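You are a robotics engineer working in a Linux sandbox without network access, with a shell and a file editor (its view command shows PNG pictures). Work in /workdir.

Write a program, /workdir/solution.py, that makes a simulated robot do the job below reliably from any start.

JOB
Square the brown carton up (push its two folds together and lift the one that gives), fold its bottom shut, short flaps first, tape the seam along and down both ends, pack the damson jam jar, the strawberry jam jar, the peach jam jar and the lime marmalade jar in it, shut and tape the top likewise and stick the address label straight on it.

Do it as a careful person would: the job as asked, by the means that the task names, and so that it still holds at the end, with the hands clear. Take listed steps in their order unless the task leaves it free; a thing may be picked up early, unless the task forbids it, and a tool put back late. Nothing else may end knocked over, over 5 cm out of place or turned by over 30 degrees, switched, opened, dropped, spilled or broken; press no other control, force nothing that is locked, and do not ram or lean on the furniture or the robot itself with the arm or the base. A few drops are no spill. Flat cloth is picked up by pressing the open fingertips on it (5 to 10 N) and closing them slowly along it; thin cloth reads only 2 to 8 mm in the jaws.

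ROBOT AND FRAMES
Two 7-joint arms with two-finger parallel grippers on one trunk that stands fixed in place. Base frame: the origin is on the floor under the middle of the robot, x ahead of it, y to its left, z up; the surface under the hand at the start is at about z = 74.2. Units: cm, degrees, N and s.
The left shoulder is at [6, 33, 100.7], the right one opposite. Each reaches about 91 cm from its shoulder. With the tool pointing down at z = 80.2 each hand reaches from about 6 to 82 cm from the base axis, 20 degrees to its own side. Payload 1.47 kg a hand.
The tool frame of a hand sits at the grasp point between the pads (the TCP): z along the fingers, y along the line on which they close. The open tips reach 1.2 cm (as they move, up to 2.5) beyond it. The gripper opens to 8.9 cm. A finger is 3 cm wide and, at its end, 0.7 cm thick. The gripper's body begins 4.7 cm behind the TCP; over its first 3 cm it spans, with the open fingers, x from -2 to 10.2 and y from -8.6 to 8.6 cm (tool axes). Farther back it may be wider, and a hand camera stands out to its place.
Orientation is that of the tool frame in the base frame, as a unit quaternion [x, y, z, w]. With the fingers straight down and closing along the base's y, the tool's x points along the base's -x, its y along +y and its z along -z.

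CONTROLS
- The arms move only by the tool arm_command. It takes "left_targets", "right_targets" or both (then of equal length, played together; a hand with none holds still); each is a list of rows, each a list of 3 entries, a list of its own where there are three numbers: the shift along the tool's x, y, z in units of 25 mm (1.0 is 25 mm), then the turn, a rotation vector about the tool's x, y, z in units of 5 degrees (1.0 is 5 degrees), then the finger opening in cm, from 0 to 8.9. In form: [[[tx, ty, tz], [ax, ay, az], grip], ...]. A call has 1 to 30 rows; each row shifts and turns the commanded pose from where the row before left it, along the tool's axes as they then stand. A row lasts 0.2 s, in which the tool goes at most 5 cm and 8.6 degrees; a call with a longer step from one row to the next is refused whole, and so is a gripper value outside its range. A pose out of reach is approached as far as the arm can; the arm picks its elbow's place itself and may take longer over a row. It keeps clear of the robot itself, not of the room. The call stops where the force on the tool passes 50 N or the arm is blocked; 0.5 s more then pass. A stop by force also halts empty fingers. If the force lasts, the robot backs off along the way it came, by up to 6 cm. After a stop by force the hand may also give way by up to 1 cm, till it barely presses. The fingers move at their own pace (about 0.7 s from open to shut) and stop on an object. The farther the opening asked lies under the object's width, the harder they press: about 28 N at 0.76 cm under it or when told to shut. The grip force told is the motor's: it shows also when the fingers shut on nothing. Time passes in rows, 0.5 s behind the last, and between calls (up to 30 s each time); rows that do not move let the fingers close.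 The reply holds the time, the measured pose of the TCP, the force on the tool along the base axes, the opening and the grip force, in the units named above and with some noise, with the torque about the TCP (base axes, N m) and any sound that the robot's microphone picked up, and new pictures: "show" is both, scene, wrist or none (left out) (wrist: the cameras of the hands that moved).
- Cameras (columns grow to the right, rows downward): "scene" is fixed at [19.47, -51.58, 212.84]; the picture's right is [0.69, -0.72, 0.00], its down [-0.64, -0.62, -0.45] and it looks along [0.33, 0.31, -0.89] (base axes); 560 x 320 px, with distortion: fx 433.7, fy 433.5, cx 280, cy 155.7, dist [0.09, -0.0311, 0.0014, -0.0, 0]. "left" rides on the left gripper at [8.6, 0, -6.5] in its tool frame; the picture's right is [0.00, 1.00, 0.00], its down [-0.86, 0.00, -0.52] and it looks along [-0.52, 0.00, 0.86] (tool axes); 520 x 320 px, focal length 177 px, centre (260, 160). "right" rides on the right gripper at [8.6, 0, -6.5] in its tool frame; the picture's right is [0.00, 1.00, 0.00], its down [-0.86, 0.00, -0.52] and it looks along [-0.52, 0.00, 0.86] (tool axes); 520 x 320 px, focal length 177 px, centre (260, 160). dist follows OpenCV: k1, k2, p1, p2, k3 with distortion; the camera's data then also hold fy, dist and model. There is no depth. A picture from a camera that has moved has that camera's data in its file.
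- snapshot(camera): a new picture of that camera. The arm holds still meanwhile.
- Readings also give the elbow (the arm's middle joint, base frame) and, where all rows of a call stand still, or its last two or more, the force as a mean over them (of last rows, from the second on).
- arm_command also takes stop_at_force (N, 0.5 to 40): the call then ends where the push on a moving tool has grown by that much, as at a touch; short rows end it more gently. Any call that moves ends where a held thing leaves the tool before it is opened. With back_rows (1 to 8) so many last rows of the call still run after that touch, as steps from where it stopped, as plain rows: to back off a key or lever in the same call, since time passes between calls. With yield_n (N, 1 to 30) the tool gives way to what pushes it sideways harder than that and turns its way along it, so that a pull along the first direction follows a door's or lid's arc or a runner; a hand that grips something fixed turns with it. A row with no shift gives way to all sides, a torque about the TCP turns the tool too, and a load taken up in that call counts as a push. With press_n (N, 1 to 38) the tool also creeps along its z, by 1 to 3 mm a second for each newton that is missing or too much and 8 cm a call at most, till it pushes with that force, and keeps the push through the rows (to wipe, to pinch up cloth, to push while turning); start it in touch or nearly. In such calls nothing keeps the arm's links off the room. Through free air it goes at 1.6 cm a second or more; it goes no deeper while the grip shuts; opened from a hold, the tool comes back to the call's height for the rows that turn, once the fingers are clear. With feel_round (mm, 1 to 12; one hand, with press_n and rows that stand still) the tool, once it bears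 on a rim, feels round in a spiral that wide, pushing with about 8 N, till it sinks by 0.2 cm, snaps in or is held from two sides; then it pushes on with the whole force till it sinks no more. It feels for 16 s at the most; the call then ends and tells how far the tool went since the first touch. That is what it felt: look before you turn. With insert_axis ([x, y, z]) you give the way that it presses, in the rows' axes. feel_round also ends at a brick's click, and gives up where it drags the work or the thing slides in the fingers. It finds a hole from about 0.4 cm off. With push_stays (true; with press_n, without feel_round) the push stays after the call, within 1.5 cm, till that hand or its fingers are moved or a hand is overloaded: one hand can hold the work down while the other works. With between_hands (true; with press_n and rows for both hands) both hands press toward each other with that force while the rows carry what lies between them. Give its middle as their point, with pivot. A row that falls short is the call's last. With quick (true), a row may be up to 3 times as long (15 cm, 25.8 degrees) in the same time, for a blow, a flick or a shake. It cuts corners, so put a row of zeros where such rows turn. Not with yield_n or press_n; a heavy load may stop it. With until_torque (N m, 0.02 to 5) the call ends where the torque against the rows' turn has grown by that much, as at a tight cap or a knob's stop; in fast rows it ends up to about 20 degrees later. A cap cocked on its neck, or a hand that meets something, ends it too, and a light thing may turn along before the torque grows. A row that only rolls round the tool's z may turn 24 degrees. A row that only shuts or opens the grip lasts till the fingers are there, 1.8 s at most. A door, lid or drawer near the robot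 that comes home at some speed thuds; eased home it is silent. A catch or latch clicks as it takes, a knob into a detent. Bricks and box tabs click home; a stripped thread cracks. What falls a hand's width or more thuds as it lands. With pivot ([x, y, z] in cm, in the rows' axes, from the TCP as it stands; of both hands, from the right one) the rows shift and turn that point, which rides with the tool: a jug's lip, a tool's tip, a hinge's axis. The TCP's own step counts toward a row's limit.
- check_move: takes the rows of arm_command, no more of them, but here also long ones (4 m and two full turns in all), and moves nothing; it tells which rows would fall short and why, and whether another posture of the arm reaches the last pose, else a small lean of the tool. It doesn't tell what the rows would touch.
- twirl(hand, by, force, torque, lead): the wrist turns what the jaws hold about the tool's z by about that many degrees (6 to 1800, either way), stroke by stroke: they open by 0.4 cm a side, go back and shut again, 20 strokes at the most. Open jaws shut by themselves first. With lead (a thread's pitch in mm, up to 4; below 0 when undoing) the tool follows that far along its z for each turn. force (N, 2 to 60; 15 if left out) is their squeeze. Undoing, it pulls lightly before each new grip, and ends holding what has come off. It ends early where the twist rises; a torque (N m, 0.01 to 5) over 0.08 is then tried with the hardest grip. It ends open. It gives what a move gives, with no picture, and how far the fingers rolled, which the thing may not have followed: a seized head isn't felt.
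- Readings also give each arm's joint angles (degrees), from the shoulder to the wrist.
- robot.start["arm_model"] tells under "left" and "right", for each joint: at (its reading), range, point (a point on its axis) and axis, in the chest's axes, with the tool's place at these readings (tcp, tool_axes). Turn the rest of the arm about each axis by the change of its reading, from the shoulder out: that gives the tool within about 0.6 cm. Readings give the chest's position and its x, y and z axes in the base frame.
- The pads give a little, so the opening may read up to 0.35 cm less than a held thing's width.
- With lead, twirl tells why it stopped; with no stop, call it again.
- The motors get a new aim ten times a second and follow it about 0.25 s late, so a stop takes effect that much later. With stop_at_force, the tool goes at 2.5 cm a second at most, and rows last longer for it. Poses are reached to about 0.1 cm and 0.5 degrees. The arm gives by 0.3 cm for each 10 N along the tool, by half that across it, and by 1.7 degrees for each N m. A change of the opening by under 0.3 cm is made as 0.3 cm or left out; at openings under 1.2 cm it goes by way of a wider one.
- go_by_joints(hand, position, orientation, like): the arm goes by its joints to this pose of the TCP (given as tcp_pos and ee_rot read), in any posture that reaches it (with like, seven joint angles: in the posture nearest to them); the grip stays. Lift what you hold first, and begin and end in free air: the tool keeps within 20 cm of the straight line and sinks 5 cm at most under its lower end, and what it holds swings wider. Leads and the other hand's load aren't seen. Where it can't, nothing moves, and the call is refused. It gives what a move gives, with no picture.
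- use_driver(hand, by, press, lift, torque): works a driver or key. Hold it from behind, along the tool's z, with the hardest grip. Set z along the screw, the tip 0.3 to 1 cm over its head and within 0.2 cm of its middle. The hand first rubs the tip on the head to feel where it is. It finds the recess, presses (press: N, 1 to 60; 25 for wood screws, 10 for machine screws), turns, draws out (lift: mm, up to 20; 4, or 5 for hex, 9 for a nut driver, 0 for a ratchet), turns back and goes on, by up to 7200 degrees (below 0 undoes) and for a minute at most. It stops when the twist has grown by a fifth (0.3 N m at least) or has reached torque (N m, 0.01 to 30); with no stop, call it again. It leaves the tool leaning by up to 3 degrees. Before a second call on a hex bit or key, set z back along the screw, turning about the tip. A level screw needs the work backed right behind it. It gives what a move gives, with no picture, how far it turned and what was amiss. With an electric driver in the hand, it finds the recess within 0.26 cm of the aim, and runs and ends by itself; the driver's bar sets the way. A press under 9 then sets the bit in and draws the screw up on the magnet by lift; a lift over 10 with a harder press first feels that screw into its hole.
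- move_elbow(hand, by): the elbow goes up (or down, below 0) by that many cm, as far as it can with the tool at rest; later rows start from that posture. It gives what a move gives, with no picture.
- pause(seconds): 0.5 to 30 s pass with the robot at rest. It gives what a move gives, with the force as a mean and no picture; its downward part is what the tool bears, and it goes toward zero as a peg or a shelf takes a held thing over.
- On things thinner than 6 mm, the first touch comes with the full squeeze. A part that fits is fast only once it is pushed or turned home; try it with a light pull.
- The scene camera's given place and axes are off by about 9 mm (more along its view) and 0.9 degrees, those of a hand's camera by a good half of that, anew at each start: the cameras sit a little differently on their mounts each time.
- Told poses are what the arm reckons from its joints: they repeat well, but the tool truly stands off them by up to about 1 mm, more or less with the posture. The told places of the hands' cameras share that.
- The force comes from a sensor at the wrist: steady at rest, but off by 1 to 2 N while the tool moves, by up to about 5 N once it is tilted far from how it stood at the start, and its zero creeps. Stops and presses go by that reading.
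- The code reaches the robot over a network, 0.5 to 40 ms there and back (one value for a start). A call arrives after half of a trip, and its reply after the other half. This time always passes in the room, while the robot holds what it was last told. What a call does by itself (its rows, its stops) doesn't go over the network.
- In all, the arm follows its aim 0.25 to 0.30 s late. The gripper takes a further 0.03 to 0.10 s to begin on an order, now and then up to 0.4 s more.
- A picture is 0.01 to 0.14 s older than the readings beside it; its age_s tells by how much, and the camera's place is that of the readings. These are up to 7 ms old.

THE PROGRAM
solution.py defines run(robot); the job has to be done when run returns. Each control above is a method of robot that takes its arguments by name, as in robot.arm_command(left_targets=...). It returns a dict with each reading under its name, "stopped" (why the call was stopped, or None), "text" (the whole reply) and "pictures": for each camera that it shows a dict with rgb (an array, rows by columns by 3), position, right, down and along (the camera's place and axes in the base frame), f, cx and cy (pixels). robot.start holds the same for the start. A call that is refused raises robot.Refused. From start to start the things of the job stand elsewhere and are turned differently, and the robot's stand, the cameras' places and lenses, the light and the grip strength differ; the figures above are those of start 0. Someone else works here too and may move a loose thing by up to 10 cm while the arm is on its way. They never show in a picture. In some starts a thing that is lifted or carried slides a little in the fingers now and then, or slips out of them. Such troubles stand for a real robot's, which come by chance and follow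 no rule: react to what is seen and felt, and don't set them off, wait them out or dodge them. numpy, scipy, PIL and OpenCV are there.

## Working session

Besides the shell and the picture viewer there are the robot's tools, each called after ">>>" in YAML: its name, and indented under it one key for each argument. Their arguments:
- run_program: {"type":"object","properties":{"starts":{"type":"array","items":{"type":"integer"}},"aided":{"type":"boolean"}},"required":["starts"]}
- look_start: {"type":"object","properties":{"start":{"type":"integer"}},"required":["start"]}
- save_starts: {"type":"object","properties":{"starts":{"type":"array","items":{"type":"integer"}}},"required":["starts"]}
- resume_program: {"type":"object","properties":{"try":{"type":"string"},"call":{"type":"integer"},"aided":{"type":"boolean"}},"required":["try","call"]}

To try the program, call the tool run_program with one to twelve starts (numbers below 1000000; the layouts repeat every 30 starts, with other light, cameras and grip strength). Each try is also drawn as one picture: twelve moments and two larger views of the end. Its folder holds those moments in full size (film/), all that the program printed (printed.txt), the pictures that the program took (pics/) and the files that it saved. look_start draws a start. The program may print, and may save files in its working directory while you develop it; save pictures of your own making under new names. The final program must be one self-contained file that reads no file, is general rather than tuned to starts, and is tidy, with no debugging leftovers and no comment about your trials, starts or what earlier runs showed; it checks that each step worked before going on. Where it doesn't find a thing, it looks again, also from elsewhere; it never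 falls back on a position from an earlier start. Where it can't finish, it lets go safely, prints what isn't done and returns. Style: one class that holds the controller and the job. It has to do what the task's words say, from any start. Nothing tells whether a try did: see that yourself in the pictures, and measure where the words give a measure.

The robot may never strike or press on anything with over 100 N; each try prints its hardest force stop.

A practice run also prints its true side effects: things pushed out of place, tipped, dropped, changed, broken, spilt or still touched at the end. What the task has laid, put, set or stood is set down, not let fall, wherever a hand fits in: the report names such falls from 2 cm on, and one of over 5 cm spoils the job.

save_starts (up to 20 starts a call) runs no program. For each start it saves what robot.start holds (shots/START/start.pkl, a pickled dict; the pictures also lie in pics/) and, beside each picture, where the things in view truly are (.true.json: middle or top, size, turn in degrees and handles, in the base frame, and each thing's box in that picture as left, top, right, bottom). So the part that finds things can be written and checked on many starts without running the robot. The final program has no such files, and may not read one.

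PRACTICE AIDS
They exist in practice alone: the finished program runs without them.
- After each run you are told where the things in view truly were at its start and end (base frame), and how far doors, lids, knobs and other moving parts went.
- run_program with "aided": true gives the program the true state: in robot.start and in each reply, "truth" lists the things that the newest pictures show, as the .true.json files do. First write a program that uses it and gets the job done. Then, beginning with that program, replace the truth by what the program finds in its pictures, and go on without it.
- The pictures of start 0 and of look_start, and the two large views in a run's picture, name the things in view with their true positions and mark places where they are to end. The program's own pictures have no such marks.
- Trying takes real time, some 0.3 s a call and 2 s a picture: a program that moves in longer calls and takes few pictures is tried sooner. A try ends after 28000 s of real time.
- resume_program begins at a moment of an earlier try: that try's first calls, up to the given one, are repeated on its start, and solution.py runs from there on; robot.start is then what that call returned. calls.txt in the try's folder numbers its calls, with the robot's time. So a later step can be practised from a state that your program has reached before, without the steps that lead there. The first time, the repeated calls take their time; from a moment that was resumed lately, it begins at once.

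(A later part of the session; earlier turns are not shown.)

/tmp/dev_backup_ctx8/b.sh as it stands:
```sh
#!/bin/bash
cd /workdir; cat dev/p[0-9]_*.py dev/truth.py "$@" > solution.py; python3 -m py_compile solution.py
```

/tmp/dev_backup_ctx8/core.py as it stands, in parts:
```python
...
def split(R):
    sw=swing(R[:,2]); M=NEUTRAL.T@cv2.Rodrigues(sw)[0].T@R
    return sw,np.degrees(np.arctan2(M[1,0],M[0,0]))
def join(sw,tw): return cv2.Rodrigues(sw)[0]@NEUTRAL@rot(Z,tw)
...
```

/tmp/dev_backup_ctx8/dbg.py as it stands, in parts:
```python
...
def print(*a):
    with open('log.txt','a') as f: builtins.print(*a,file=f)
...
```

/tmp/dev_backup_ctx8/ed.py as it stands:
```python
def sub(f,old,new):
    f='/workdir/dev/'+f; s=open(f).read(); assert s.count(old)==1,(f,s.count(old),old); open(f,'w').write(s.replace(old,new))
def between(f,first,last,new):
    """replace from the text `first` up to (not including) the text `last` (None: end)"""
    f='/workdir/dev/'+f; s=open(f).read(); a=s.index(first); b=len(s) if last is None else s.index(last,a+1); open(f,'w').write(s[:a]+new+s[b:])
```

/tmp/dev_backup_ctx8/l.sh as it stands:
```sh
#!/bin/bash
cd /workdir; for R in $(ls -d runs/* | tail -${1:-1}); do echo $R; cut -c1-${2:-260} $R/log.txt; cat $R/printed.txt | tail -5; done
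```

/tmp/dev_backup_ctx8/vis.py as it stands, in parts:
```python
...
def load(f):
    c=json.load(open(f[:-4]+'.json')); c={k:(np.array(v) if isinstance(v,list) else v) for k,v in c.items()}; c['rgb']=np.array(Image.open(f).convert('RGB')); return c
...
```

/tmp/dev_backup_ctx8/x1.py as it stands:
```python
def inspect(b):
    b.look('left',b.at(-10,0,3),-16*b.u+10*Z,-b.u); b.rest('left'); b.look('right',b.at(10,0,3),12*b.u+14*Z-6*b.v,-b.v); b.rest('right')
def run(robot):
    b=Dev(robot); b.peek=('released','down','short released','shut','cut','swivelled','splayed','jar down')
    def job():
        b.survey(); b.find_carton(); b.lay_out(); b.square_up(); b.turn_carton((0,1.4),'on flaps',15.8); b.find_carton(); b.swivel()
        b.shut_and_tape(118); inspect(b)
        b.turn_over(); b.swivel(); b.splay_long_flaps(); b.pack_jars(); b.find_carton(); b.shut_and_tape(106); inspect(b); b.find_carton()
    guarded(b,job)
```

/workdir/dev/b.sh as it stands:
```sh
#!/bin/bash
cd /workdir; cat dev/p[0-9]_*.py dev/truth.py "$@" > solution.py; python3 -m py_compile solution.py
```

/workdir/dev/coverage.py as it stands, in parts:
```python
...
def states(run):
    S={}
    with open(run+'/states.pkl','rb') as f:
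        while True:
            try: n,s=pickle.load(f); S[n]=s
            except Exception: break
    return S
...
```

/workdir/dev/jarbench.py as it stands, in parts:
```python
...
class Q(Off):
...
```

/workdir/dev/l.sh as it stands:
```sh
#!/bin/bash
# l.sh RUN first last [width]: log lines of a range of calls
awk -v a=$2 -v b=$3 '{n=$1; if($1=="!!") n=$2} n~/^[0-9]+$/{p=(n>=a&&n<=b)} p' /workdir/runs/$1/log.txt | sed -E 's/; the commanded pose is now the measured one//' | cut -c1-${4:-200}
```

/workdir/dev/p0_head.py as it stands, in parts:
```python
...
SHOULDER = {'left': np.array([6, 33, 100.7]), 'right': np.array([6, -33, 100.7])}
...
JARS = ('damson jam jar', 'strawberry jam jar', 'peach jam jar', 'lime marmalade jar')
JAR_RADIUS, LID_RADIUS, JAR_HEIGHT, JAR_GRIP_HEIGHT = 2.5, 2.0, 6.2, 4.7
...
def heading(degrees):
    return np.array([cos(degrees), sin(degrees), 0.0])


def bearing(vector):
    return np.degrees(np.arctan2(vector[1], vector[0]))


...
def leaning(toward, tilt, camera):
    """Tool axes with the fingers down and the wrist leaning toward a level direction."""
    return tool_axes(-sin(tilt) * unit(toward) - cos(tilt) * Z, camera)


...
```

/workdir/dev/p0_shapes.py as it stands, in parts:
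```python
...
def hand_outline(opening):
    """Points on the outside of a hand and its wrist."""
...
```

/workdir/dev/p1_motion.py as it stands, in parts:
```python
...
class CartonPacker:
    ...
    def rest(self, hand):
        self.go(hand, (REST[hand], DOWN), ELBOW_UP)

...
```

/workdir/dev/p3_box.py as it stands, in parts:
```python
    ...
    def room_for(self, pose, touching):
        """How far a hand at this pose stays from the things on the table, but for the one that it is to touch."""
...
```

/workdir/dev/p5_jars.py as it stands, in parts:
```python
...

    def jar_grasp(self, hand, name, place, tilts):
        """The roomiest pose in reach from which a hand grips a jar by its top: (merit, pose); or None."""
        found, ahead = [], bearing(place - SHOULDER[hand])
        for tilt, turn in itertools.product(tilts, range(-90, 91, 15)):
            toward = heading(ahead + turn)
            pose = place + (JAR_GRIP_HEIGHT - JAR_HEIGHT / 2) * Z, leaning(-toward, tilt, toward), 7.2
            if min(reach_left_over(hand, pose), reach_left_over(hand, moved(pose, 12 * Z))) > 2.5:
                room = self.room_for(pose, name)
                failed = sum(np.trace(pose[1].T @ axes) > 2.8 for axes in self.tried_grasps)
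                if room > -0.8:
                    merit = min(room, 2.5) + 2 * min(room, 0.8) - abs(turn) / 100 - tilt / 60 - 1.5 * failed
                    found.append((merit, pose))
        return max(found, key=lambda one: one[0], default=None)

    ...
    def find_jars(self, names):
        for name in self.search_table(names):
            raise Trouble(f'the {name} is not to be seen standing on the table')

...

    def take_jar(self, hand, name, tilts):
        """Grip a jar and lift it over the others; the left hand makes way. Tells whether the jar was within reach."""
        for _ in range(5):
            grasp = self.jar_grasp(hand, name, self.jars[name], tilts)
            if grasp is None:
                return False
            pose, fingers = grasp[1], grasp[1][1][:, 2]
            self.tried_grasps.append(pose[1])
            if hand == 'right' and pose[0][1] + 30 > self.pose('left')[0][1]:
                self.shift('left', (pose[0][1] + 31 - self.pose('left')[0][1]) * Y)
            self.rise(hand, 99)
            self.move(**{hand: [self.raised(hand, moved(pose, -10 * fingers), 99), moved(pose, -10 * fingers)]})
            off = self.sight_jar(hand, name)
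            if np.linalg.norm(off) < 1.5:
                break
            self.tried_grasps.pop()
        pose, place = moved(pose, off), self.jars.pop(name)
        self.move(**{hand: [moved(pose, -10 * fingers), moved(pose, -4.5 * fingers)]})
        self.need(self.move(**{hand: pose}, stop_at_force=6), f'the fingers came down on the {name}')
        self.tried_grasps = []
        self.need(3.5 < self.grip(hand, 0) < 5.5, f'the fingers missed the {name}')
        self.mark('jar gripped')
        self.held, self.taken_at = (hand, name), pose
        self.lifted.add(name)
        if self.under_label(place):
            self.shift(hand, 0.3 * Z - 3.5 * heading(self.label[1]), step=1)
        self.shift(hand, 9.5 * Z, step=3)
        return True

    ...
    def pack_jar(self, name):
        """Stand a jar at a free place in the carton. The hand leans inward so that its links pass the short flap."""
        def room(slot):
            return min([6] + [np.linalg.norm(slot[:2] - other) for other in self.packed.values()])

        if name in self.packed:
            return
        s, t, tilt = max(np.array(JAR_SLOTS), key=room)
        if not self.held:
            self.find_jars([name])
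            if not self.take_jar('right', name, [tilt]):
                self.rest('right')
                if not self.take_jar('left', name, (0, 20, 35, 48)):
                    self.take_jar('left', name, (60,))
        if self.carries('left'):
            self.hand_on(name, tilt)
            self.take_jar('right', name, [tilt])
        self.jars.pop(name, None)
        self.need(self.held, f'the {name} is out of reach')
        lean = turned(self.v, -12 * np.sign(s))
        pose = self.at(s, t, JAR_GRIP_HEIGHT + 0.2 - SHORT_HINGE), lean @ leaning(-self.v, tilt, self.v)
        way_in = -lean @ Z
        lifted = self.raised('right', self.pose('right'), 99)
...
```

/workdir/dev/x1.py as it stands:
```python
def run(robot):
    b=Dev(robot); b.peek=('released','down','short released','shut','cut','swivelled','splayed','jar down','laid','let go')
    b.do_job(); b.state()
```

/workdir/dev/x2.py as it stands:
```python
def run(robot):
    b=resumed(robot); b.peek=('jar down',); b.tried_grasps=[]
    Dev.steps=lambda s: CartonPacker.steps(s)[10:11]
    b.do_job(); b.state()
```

>>> resume_program:
  try: "090_start257"
  call: 363
  aided: true

```text
start 257: the program ran to its end; ended at 749 s after 74 calls; force stops 0; side effects: none; picture: runs/091_start257/film.png
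truly, at the start (base frame, cm): brown carton middle [60.6, -22.0, 74.4], turned -108.0 degrees; damson jam jar middle [58.0, 3.3, 77.1], turned 87.0 degrees; brown carton inside top [56.9, -20.8, 81.5], turned -108.0 degrees; strawberry jam jar middle [48.9, 4.5, 77.1], turned 135.0 degrees; peach jam jar middle [53.7, 14.0, 77.1], turned 19.0 degrees; lime marmalade jar middle [68.8, 16.2, 77.1], turned 177.0 degrees; address label middle [71.0, 3.0, 81.5], turned -90.0 degrees; brown carton left bottom flap middle [54.2, -16.8, 75.0], turned to 0.0 degrees (shut 90.0, open 0.0); brown carton front bottom flap middle [52.9, -19.5, 74.4], turned to 0.0 degrees (shut 90.0, open 0.0); brown carton back bottom flap middle [48.6, -32.8, 75.3], turned to 0.0 degrees (shut 90.0, open 0.0); brown carton left wall middle [61.6, -19.2, 75.0], turned to 2.0 degrees (shut 90.0, open 0.0); brown carton back wall middle [56.3, -35.3, 75.3], turned to 178.0 degrees (shut 90.0, open 0.0); brown carton left top flap middle [68.9, -21.6, 75.0], turned to 0.0 degrees (shut 90.0, open 0.0); brown carton front top flap middle [68.4, -24.5, 74.4], turned to 0.0 degrees (shut 90.0, open 0.0); brown carton back top flap middle [64.0, -37.8, 75.3], turned to 0.0 degrees (shut 90.0, open 0.0); label feeder middle [73.6, 3.0, 77.7], turned -90.0 degrees
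truly, at the end (base frame, cm): brown carton middle [66.9, -15.6, 78.9], turned -42.0 degrees; damson jam jar middle [60.7, -16.2, 78.0], turned 116.0 degrees; brown carton inside top [62.1, -21.0, 75.0], turned -42.0 degrees; strawberry jam jar middle [67.8, -22.0, 78.0], turned 143.0 degrees; peach jam jar middle [64.2, -26.4, 78.0], turned 21.0 degrees; lime marmalade jar middle [77.0, 16.1, 77.1], turned 180.0 degrees; address label middle [71.0, 3.0, 81.5], turned -90.0 degrees; brown carton back top flap middle [56.3, -28.1, 86.5], turned to -33.8 degrees (shut 90.0, open 0.0); brown carton left top flap middle [54.6, -14.4, 86.7], turned to -0.7 degrees (shut 90.0, open 0.0); brown carton right top flap middle [69.9, -27.9, 86.7], turned to -1.4 degrees (shut 90.0, open 0.0); brown carton back wall middle [57.6, -26.6, 78.9], turned to 91.6 degrees (shut 90.0, open 0.0); brown carton front top flap middle [67.9, -14.4, 86.7], turned to -27.2 degrees (shut 90.0, open 0.0); brown carton left wall middle [54.6, -14.4, 78.9], turned to 88.4 degrees (shut 90.0, open 0.0); brown carton right wall middle [69.9, -27.9, 78.9], turned to 88.4 degrees (shut 90.0, open 0.0); brown carton back bottom flap middle [60.0, -24.0, 74.4], turned to 90.0 degrees (shut 90.0, open 0.0)
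truly, parts that move: brown carton left bottom flap turns from 90 (shut) to 0 (open) degrees: 0 at the start, 0 to 98.8 on the way, 89.7 at the end; brown carton front bottom flap turns from 90 (shut) to 0 (open) degrees: 0 at the start, -0.2 to 90.3 on the way, 90 at the end; brown carton back bottom flap turns from 90 (shut) to 0 (open) degrees: 0 at the start, 0 to 90.3 on the way, 90 at the end; brown carton left wall turns from 90 (shut) to 0 (open) degrees: 2 at the start, 2 to 135 on the way, 88.4 at the end; brown carton back wall turns from 90 (shut) to 0 (open) degrees: 178 at the start, 45 to 178 on the way, 91.6 at the end; brown carton left top flap turns from 90 (shut) to 0 (open) degrees: 0 at the start, -0.7 to 0 on the way, -0.7 at the end; brown carton front top flap turns from 90 (shut) to 0 (open) degrees: 0 at the start, -62.5 to 12.3 on the way, -27.2 at the end; brown carton back top flap turns from 90 (shut) to 0 (open) degrees: 0 at the start, -61.1 to 3.4 on the way, -33.8 at the end
Stopped because the lime marmalade jar is out of reach. Not done: packing the lime marmalade jar.
```

```bash
cd /workdir; cat > /tmp/a.py <<'E'
exec(open('/workdir/dev/jarbench.py').read().split("if __name__")[0])
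run='/workdir/runs/090_start257'
S={}
with open(run+'/states.pkl','rb') as f:
    while True:
        try: n,s=pickle.load(f); S[n]=s
        except Exception: break
o=Q(); o.__dict__.update(S[370])
name=JARS[3]; place=o.jars.get(name,np.array([76.7,16,77.1]))
ahead=bearing(place-SHOULDER['left']); print(ahead)
for tilt in (48,60,70):
    row=[]
    for turn in range(-30,46,15):
        toward=heading(ahead+turn)
        pose = place + (JAR_GRIP_HEIGHT - JAR_HEIGHT / 2) * Z, leaning(-toward, tilt, toward), 7.2
        p=pose[0]+hand_outline(7.2)@pose[1].T
        row.append('%4.1f/%4.1f %s'%(o.room_for(pose,name),o.room_for(pose,'leaflets'),p[p[:,0].argmax()].round(1)))
    print(tilt,' '.join(row))
E
python3 /tmp/a.py; dev/l.sh 091_start257 0 400 150 | grep -v 'carton fit' | head -12; python3 - <<'E'
import json,glob
for f in sorted(glob.glob('/workdir/shots/17/pics/*.true.json')):
    for t in json.load(open(f))['things']:
        if 'carton' not in t['name']: print(t['name'],t.get('centre'),t.get('size'),t.get('yaw'))
E
```

```text
-13.530546611001956
48 -2.8/ 1.8 [81.8 17.4 90. ] -2.3/ 1.6 [81.3 18.6 90. ] -1.5/ 0.3 [80.5 19.7 90. ] -1.0/-1.0 [79.6 11.5 90. ] -1.6/-1.5 [80.6 12.4 90. ] -2.4/-1.5 [81.4 13.6 90. ]
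60 -2.5/ 1.9 [81.5 17.4 79. ] -2.0/ 1.6 [81.  18.6 79. ] -1.2/ 0.4 [80.1 19.6 79. ] -1.1/-1.1 [79.3 11.7 79. ] -1.9/-1.9 [80.3 12.6 79. ] -2.2/-2.2 [81.1 13.6 79. ]
70 -2.4/ 2.0 [81.4 17.5 79.4] -1.9/ 1.7 [80.9 18.6 79.4] -1.1/ 0.2 [80.1 19.6 79.4] -1.1/-1.1 [79.2 11.7 79.4] -2.4/-2.4 [80.2 12.5 79.4] -2.6/-2.6 [81.  13.6 79.4]
365 fit lime marmalade jar None 0
369 fit lime marmalade jar [76.73 15.96] 0.94
372 TROUBLE the lime marmalade jar is out of reach L[-56.1,26.5,31.5] F[-0.5,-0.8,-0.2] w8.9 [-8,-29,2,119,0,90,-6] R[-2.2,-22.0,33.5] F[-0.1,-0.1,0.6
      true [62.2,-21.1,78.9] -41.4 wall 88.4
378 lid strawberry jam jar [4.6 3. ] 0.87
378 lid damson jam jar [-4.4  2.8] 0.75
378 lid peach jam jar [ 4.8 -2.6] 0.79
380 fit lime marmalade jar None 0
384 fit lime marmalade jar [76.65 15.96] 0.95
387 TROUBLE the lime marmalade jar is out of reach L[-55.7,27.6,31.5] F[-0.5,-0.7,-0.2] w8.9 [-8,-29,2,119,1,90,-6] R[-2.7,-21.7,33.5] F[0.1,-0.1,0.0]
      true [62.2,-21.1,78.9] -41.4 wall 88.4
393 lid strawberry jam jar [4.6 3. ] 0.87
damson jam jar [58.0, 3.3, 77.1] [5.0, 5.0, 6.2] 87.0
strawberry jam jar [48.9, 4.5, 77.1] [5.0, 5.0, 6.2] 135.0
peach jam jar [53.7, 14.0, 77.1] [5.0, 5.0, 6.2] 19.0
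lime marmalade jar [68.8, 16.2, 77.1] [5.0, 5.0, 6.2] 177.0
address label [71.0, 3.0, 81.5] [9.2, 11.4, 0.0] -90.0
damson jam jar [58.0, 3.3, 77.1] [5.0, 5.0, 6.2] 87.0
strawberry jam jar [48.9, 4.5, 77.1] [5.0, 5.0, 6.2] 135.0
peach jam jar [53.7, 14.0, 77.1] [5.0, 5.0, 6.2] 19.0
lime marmalade jar [68.8, 16.2, 77.1] [5.0, 5.0, 6.2] 177.0
address label [71.0, 3.0, 81.5] [9.2, 11.4, 0.0] -90.0
damson jam jar [58.0, 3.3, 77.1] [5.0, 5.0, 6.2] 87.0
strawberry jam jar [48.9, 4.5, 77.1] [5.0, 5.0, 6.2] 135.0
peach jam jar [53.7, 14.0, 77.1] [5.0, 5.0, 6.2] 19.0
lime marmalade jar [68.8, 16.2, 77.1] [5.0, 5.0, 6.2] 177.0
address label [71.0, 3.0, 81.5] [9.2, 11.4, 0.0] -90.0
```

```bash
cd /workdir; cat > /tmp/e.py <<'E'
exec(open('/workdir/dev/ed.py').read())
sub('p5_jars.py',"""        if not self.held:
            self.find_jars([name])
            if not self.take_jar('right', name, [tilt]):
                self.rest('right')
                if not self.take_jar('left', name, (0, 20, 35, 48)):
                    self.take_jar('left', name, (60,))
""","""        for overlap in (0.8, 2):
            if not self.held:
                self.find_jars([name])
                if not self.take_jar('right', name, [tilt], overlap):
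                    self.rest('right')
                    self.take_jar('left', name, (0, 20, 35, 48), overlap)
""")
sub('p5_jars.py',"""    def jar_grasp(self, hand, name, place, tilts):
        \"\"\"The roomiest pose in reach from which a hand grips a jar by its top: (merit, pose); or None.\"\"\"
""","""    def jar_grasp(self, hand, name, place, tilts, overlap=0.8):
        \"\"\"The roomiest pose in reach from which a hand grips a jar by its top: (merit, pose); or None.

        The outlines of the hand and of the things are generous, so they may overlap a little.
        \"\"\"
""")
sub('p5_jars.py',"if room > -0.8:","if room > -overlap:")
sub('p5_jars.py',"def take_jar(self, hand, name, tilts):","def take_jar(self, hand, name, tilts, overlap=0.8):")
sub('p5_jars.py',"grasp = self.jar_grasp(hand, name, self.jars[name], tilts)","grasp = self.jar_grasp(hand, name, self.jars[name], tilts, overlap)")
E
python3 /tmp/e.py; dev/r.sh 090_start257 363 dev/x2.py
```

```text
(no output)
```

>>> resume_program:
  try: "090_start257"
  call: 363
  aided: true

```text
start 257: the program ran to its end; ended at 736 s after 45 calls; force stops 0; side effects: none; picture: runs/092_start257/film.png
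truly, at the start (base frame, cm): brown carton middle [60.6, -22.0, 74.4], turned -108.0 degrees; damson jam jar middle [58.0, 3.3, 77.1], turned 87.0 degrees; brown carton inside top [56.9, -20.8, 81.5], turned -108.0 degrees; strawberry jam jar middle [48.9, 4.5, 77.1], turned 135.0 degrees; peach jam jar middle [53.7, 14.0, 77.1], turned 19.0 degrees; lime marmalade jar middle [68.8, 16.2, 77.1], turned 177.0 degrees; address label middle [71.0, 3.0, 81.5], turned -90.0 degrees; brown carton left bottom flap middle [54.2, -16.8, 75.0], turned to 0.0 degrees (shut 90.0, open 0.0); brown carton front bottom flap middle [52.9, -19.5, 74.4], turned to 0.0 degrees (shut 90.0, open 0.0); brown carton back bottom flap middle [48.6, -32.8, 75.3], turned to 0.0 degrees (shut 90.0, open 0.0); brown carton left wall middle [61.6, -19.2, 75.0], turned to 2.0 degrees (shut 90.0, open 0.0); brown carton back wall middle [56.3, -35.3, 75.3], turned to 178.0 degrees (shut 90.0, open 0.0); brown carton left top flap middle [68.9, -21.6, 75.0], turned to 0.0 degrees (shut 90.0, open 0.0); brown carton front top flap middle [68.4, -24.5, 74.4], turned to 0.0 degrees (shut 90.0, open 0.0); brown carton back top flap middle [64.0, -37.8, 75.3], turned to 0.0 degrees (shut 90.0, open 0.0); label feeder middle [73.6, 3.0, 77.7], turned -90.0 degrees
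truly, at the end (base frame, cm): brown carton middle [66.8, -15.6, 78.9], turned -42.0 degrees; damson jam jar middle [60.7, -16.1, 78.0], turned 116.0 degrees; brown carton inside top [62.1, -21.0, 75.0], turned -42.0 degrees; strawberry jam jar middle [67.7, -22.0, 78.0], turned 143.0 degrees; peach jam jar middle [64.2, -26.4, 78.0], turned 21.0 degrees; lime marmalade jar middle [56.7, -20.1, 78.0], turned 148.0 degrees; address label middle [71.0, 3.0, 81.5], turned -90.0 degrees; brown carton back top flap middle [56.2, -28.1, 86.5], turned to -33.8 degrees (shut 90.0, open 0.0); brown carton left top flap middle [54.5, -14.3, 86.7], turned to -1.4 degrees (shut 90.0, open 0.0); brown carton right top flap middle [69.9, -27.9, 86.7], turned to -1.4 degrees (shut 90.0, open 0.0); brown carton front top flap middle [67.9, -14.4, 86.7], turned to -27.2 degrees (shut 90.0, open 0.0); brown carton left wall middle [54.6, -14.4, 78.9], turned to 88.4 degrees (shut 90.0, open 0.0); brown carton right wall middle [69.8, -27.9, 78.9], turned to 88.4 degrees (shut 90.0, open 0.0); brown carton back bottom flap middle [59.9, -23.9, 74.4], turned to 90.0 degrees (shut 90.0, open 0.0)
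truly, parts that move: brown carton left bottom flap turns from 90 (shut) to 0 (open) degrees: 0 at the start, 0 to 89.7 on the way, 89.6 at the end; brown carton front bottom flap turns from 90 (shut) to 0 (open) degrees: 0 at the start, 0 to 90 on the way, 90 at the end; brown carton back bottom flap turns from 90 (shut) to 0 (open) degrees: 0 at the start, 0 to 90 on the way, 90 at the end; brown carton left wall turns from 90 (shut) to 0 (open) degrees: 2 at the start, 2 to 88.4 on the way, 88.4 at the end; brown carton back wall turns from 90 (shut) to 0 (open) degrees: 178 at the start, 91.6 to 178 on the way, 91.6 at the end; brown carton left top flap turns from 90 (shut) to 0 (open) degrees: 0 at the start, -3.7 to 0 on the way, -1.4 at the end; brown carton front top flap turns from 90 (shut) to 0 (open) degrees: 0 at the start, -27.2 to 0 on the way, -27.2 at the end; brown carton back top flap turns from 90 (shut) to 0 (open) degrees: 0 at the start, -33.8 to 0 on the way, -33.8 at the end
```

```bash
cd /workdir; dev/b.sh dev/x1.py
```

```text
(no output)
```

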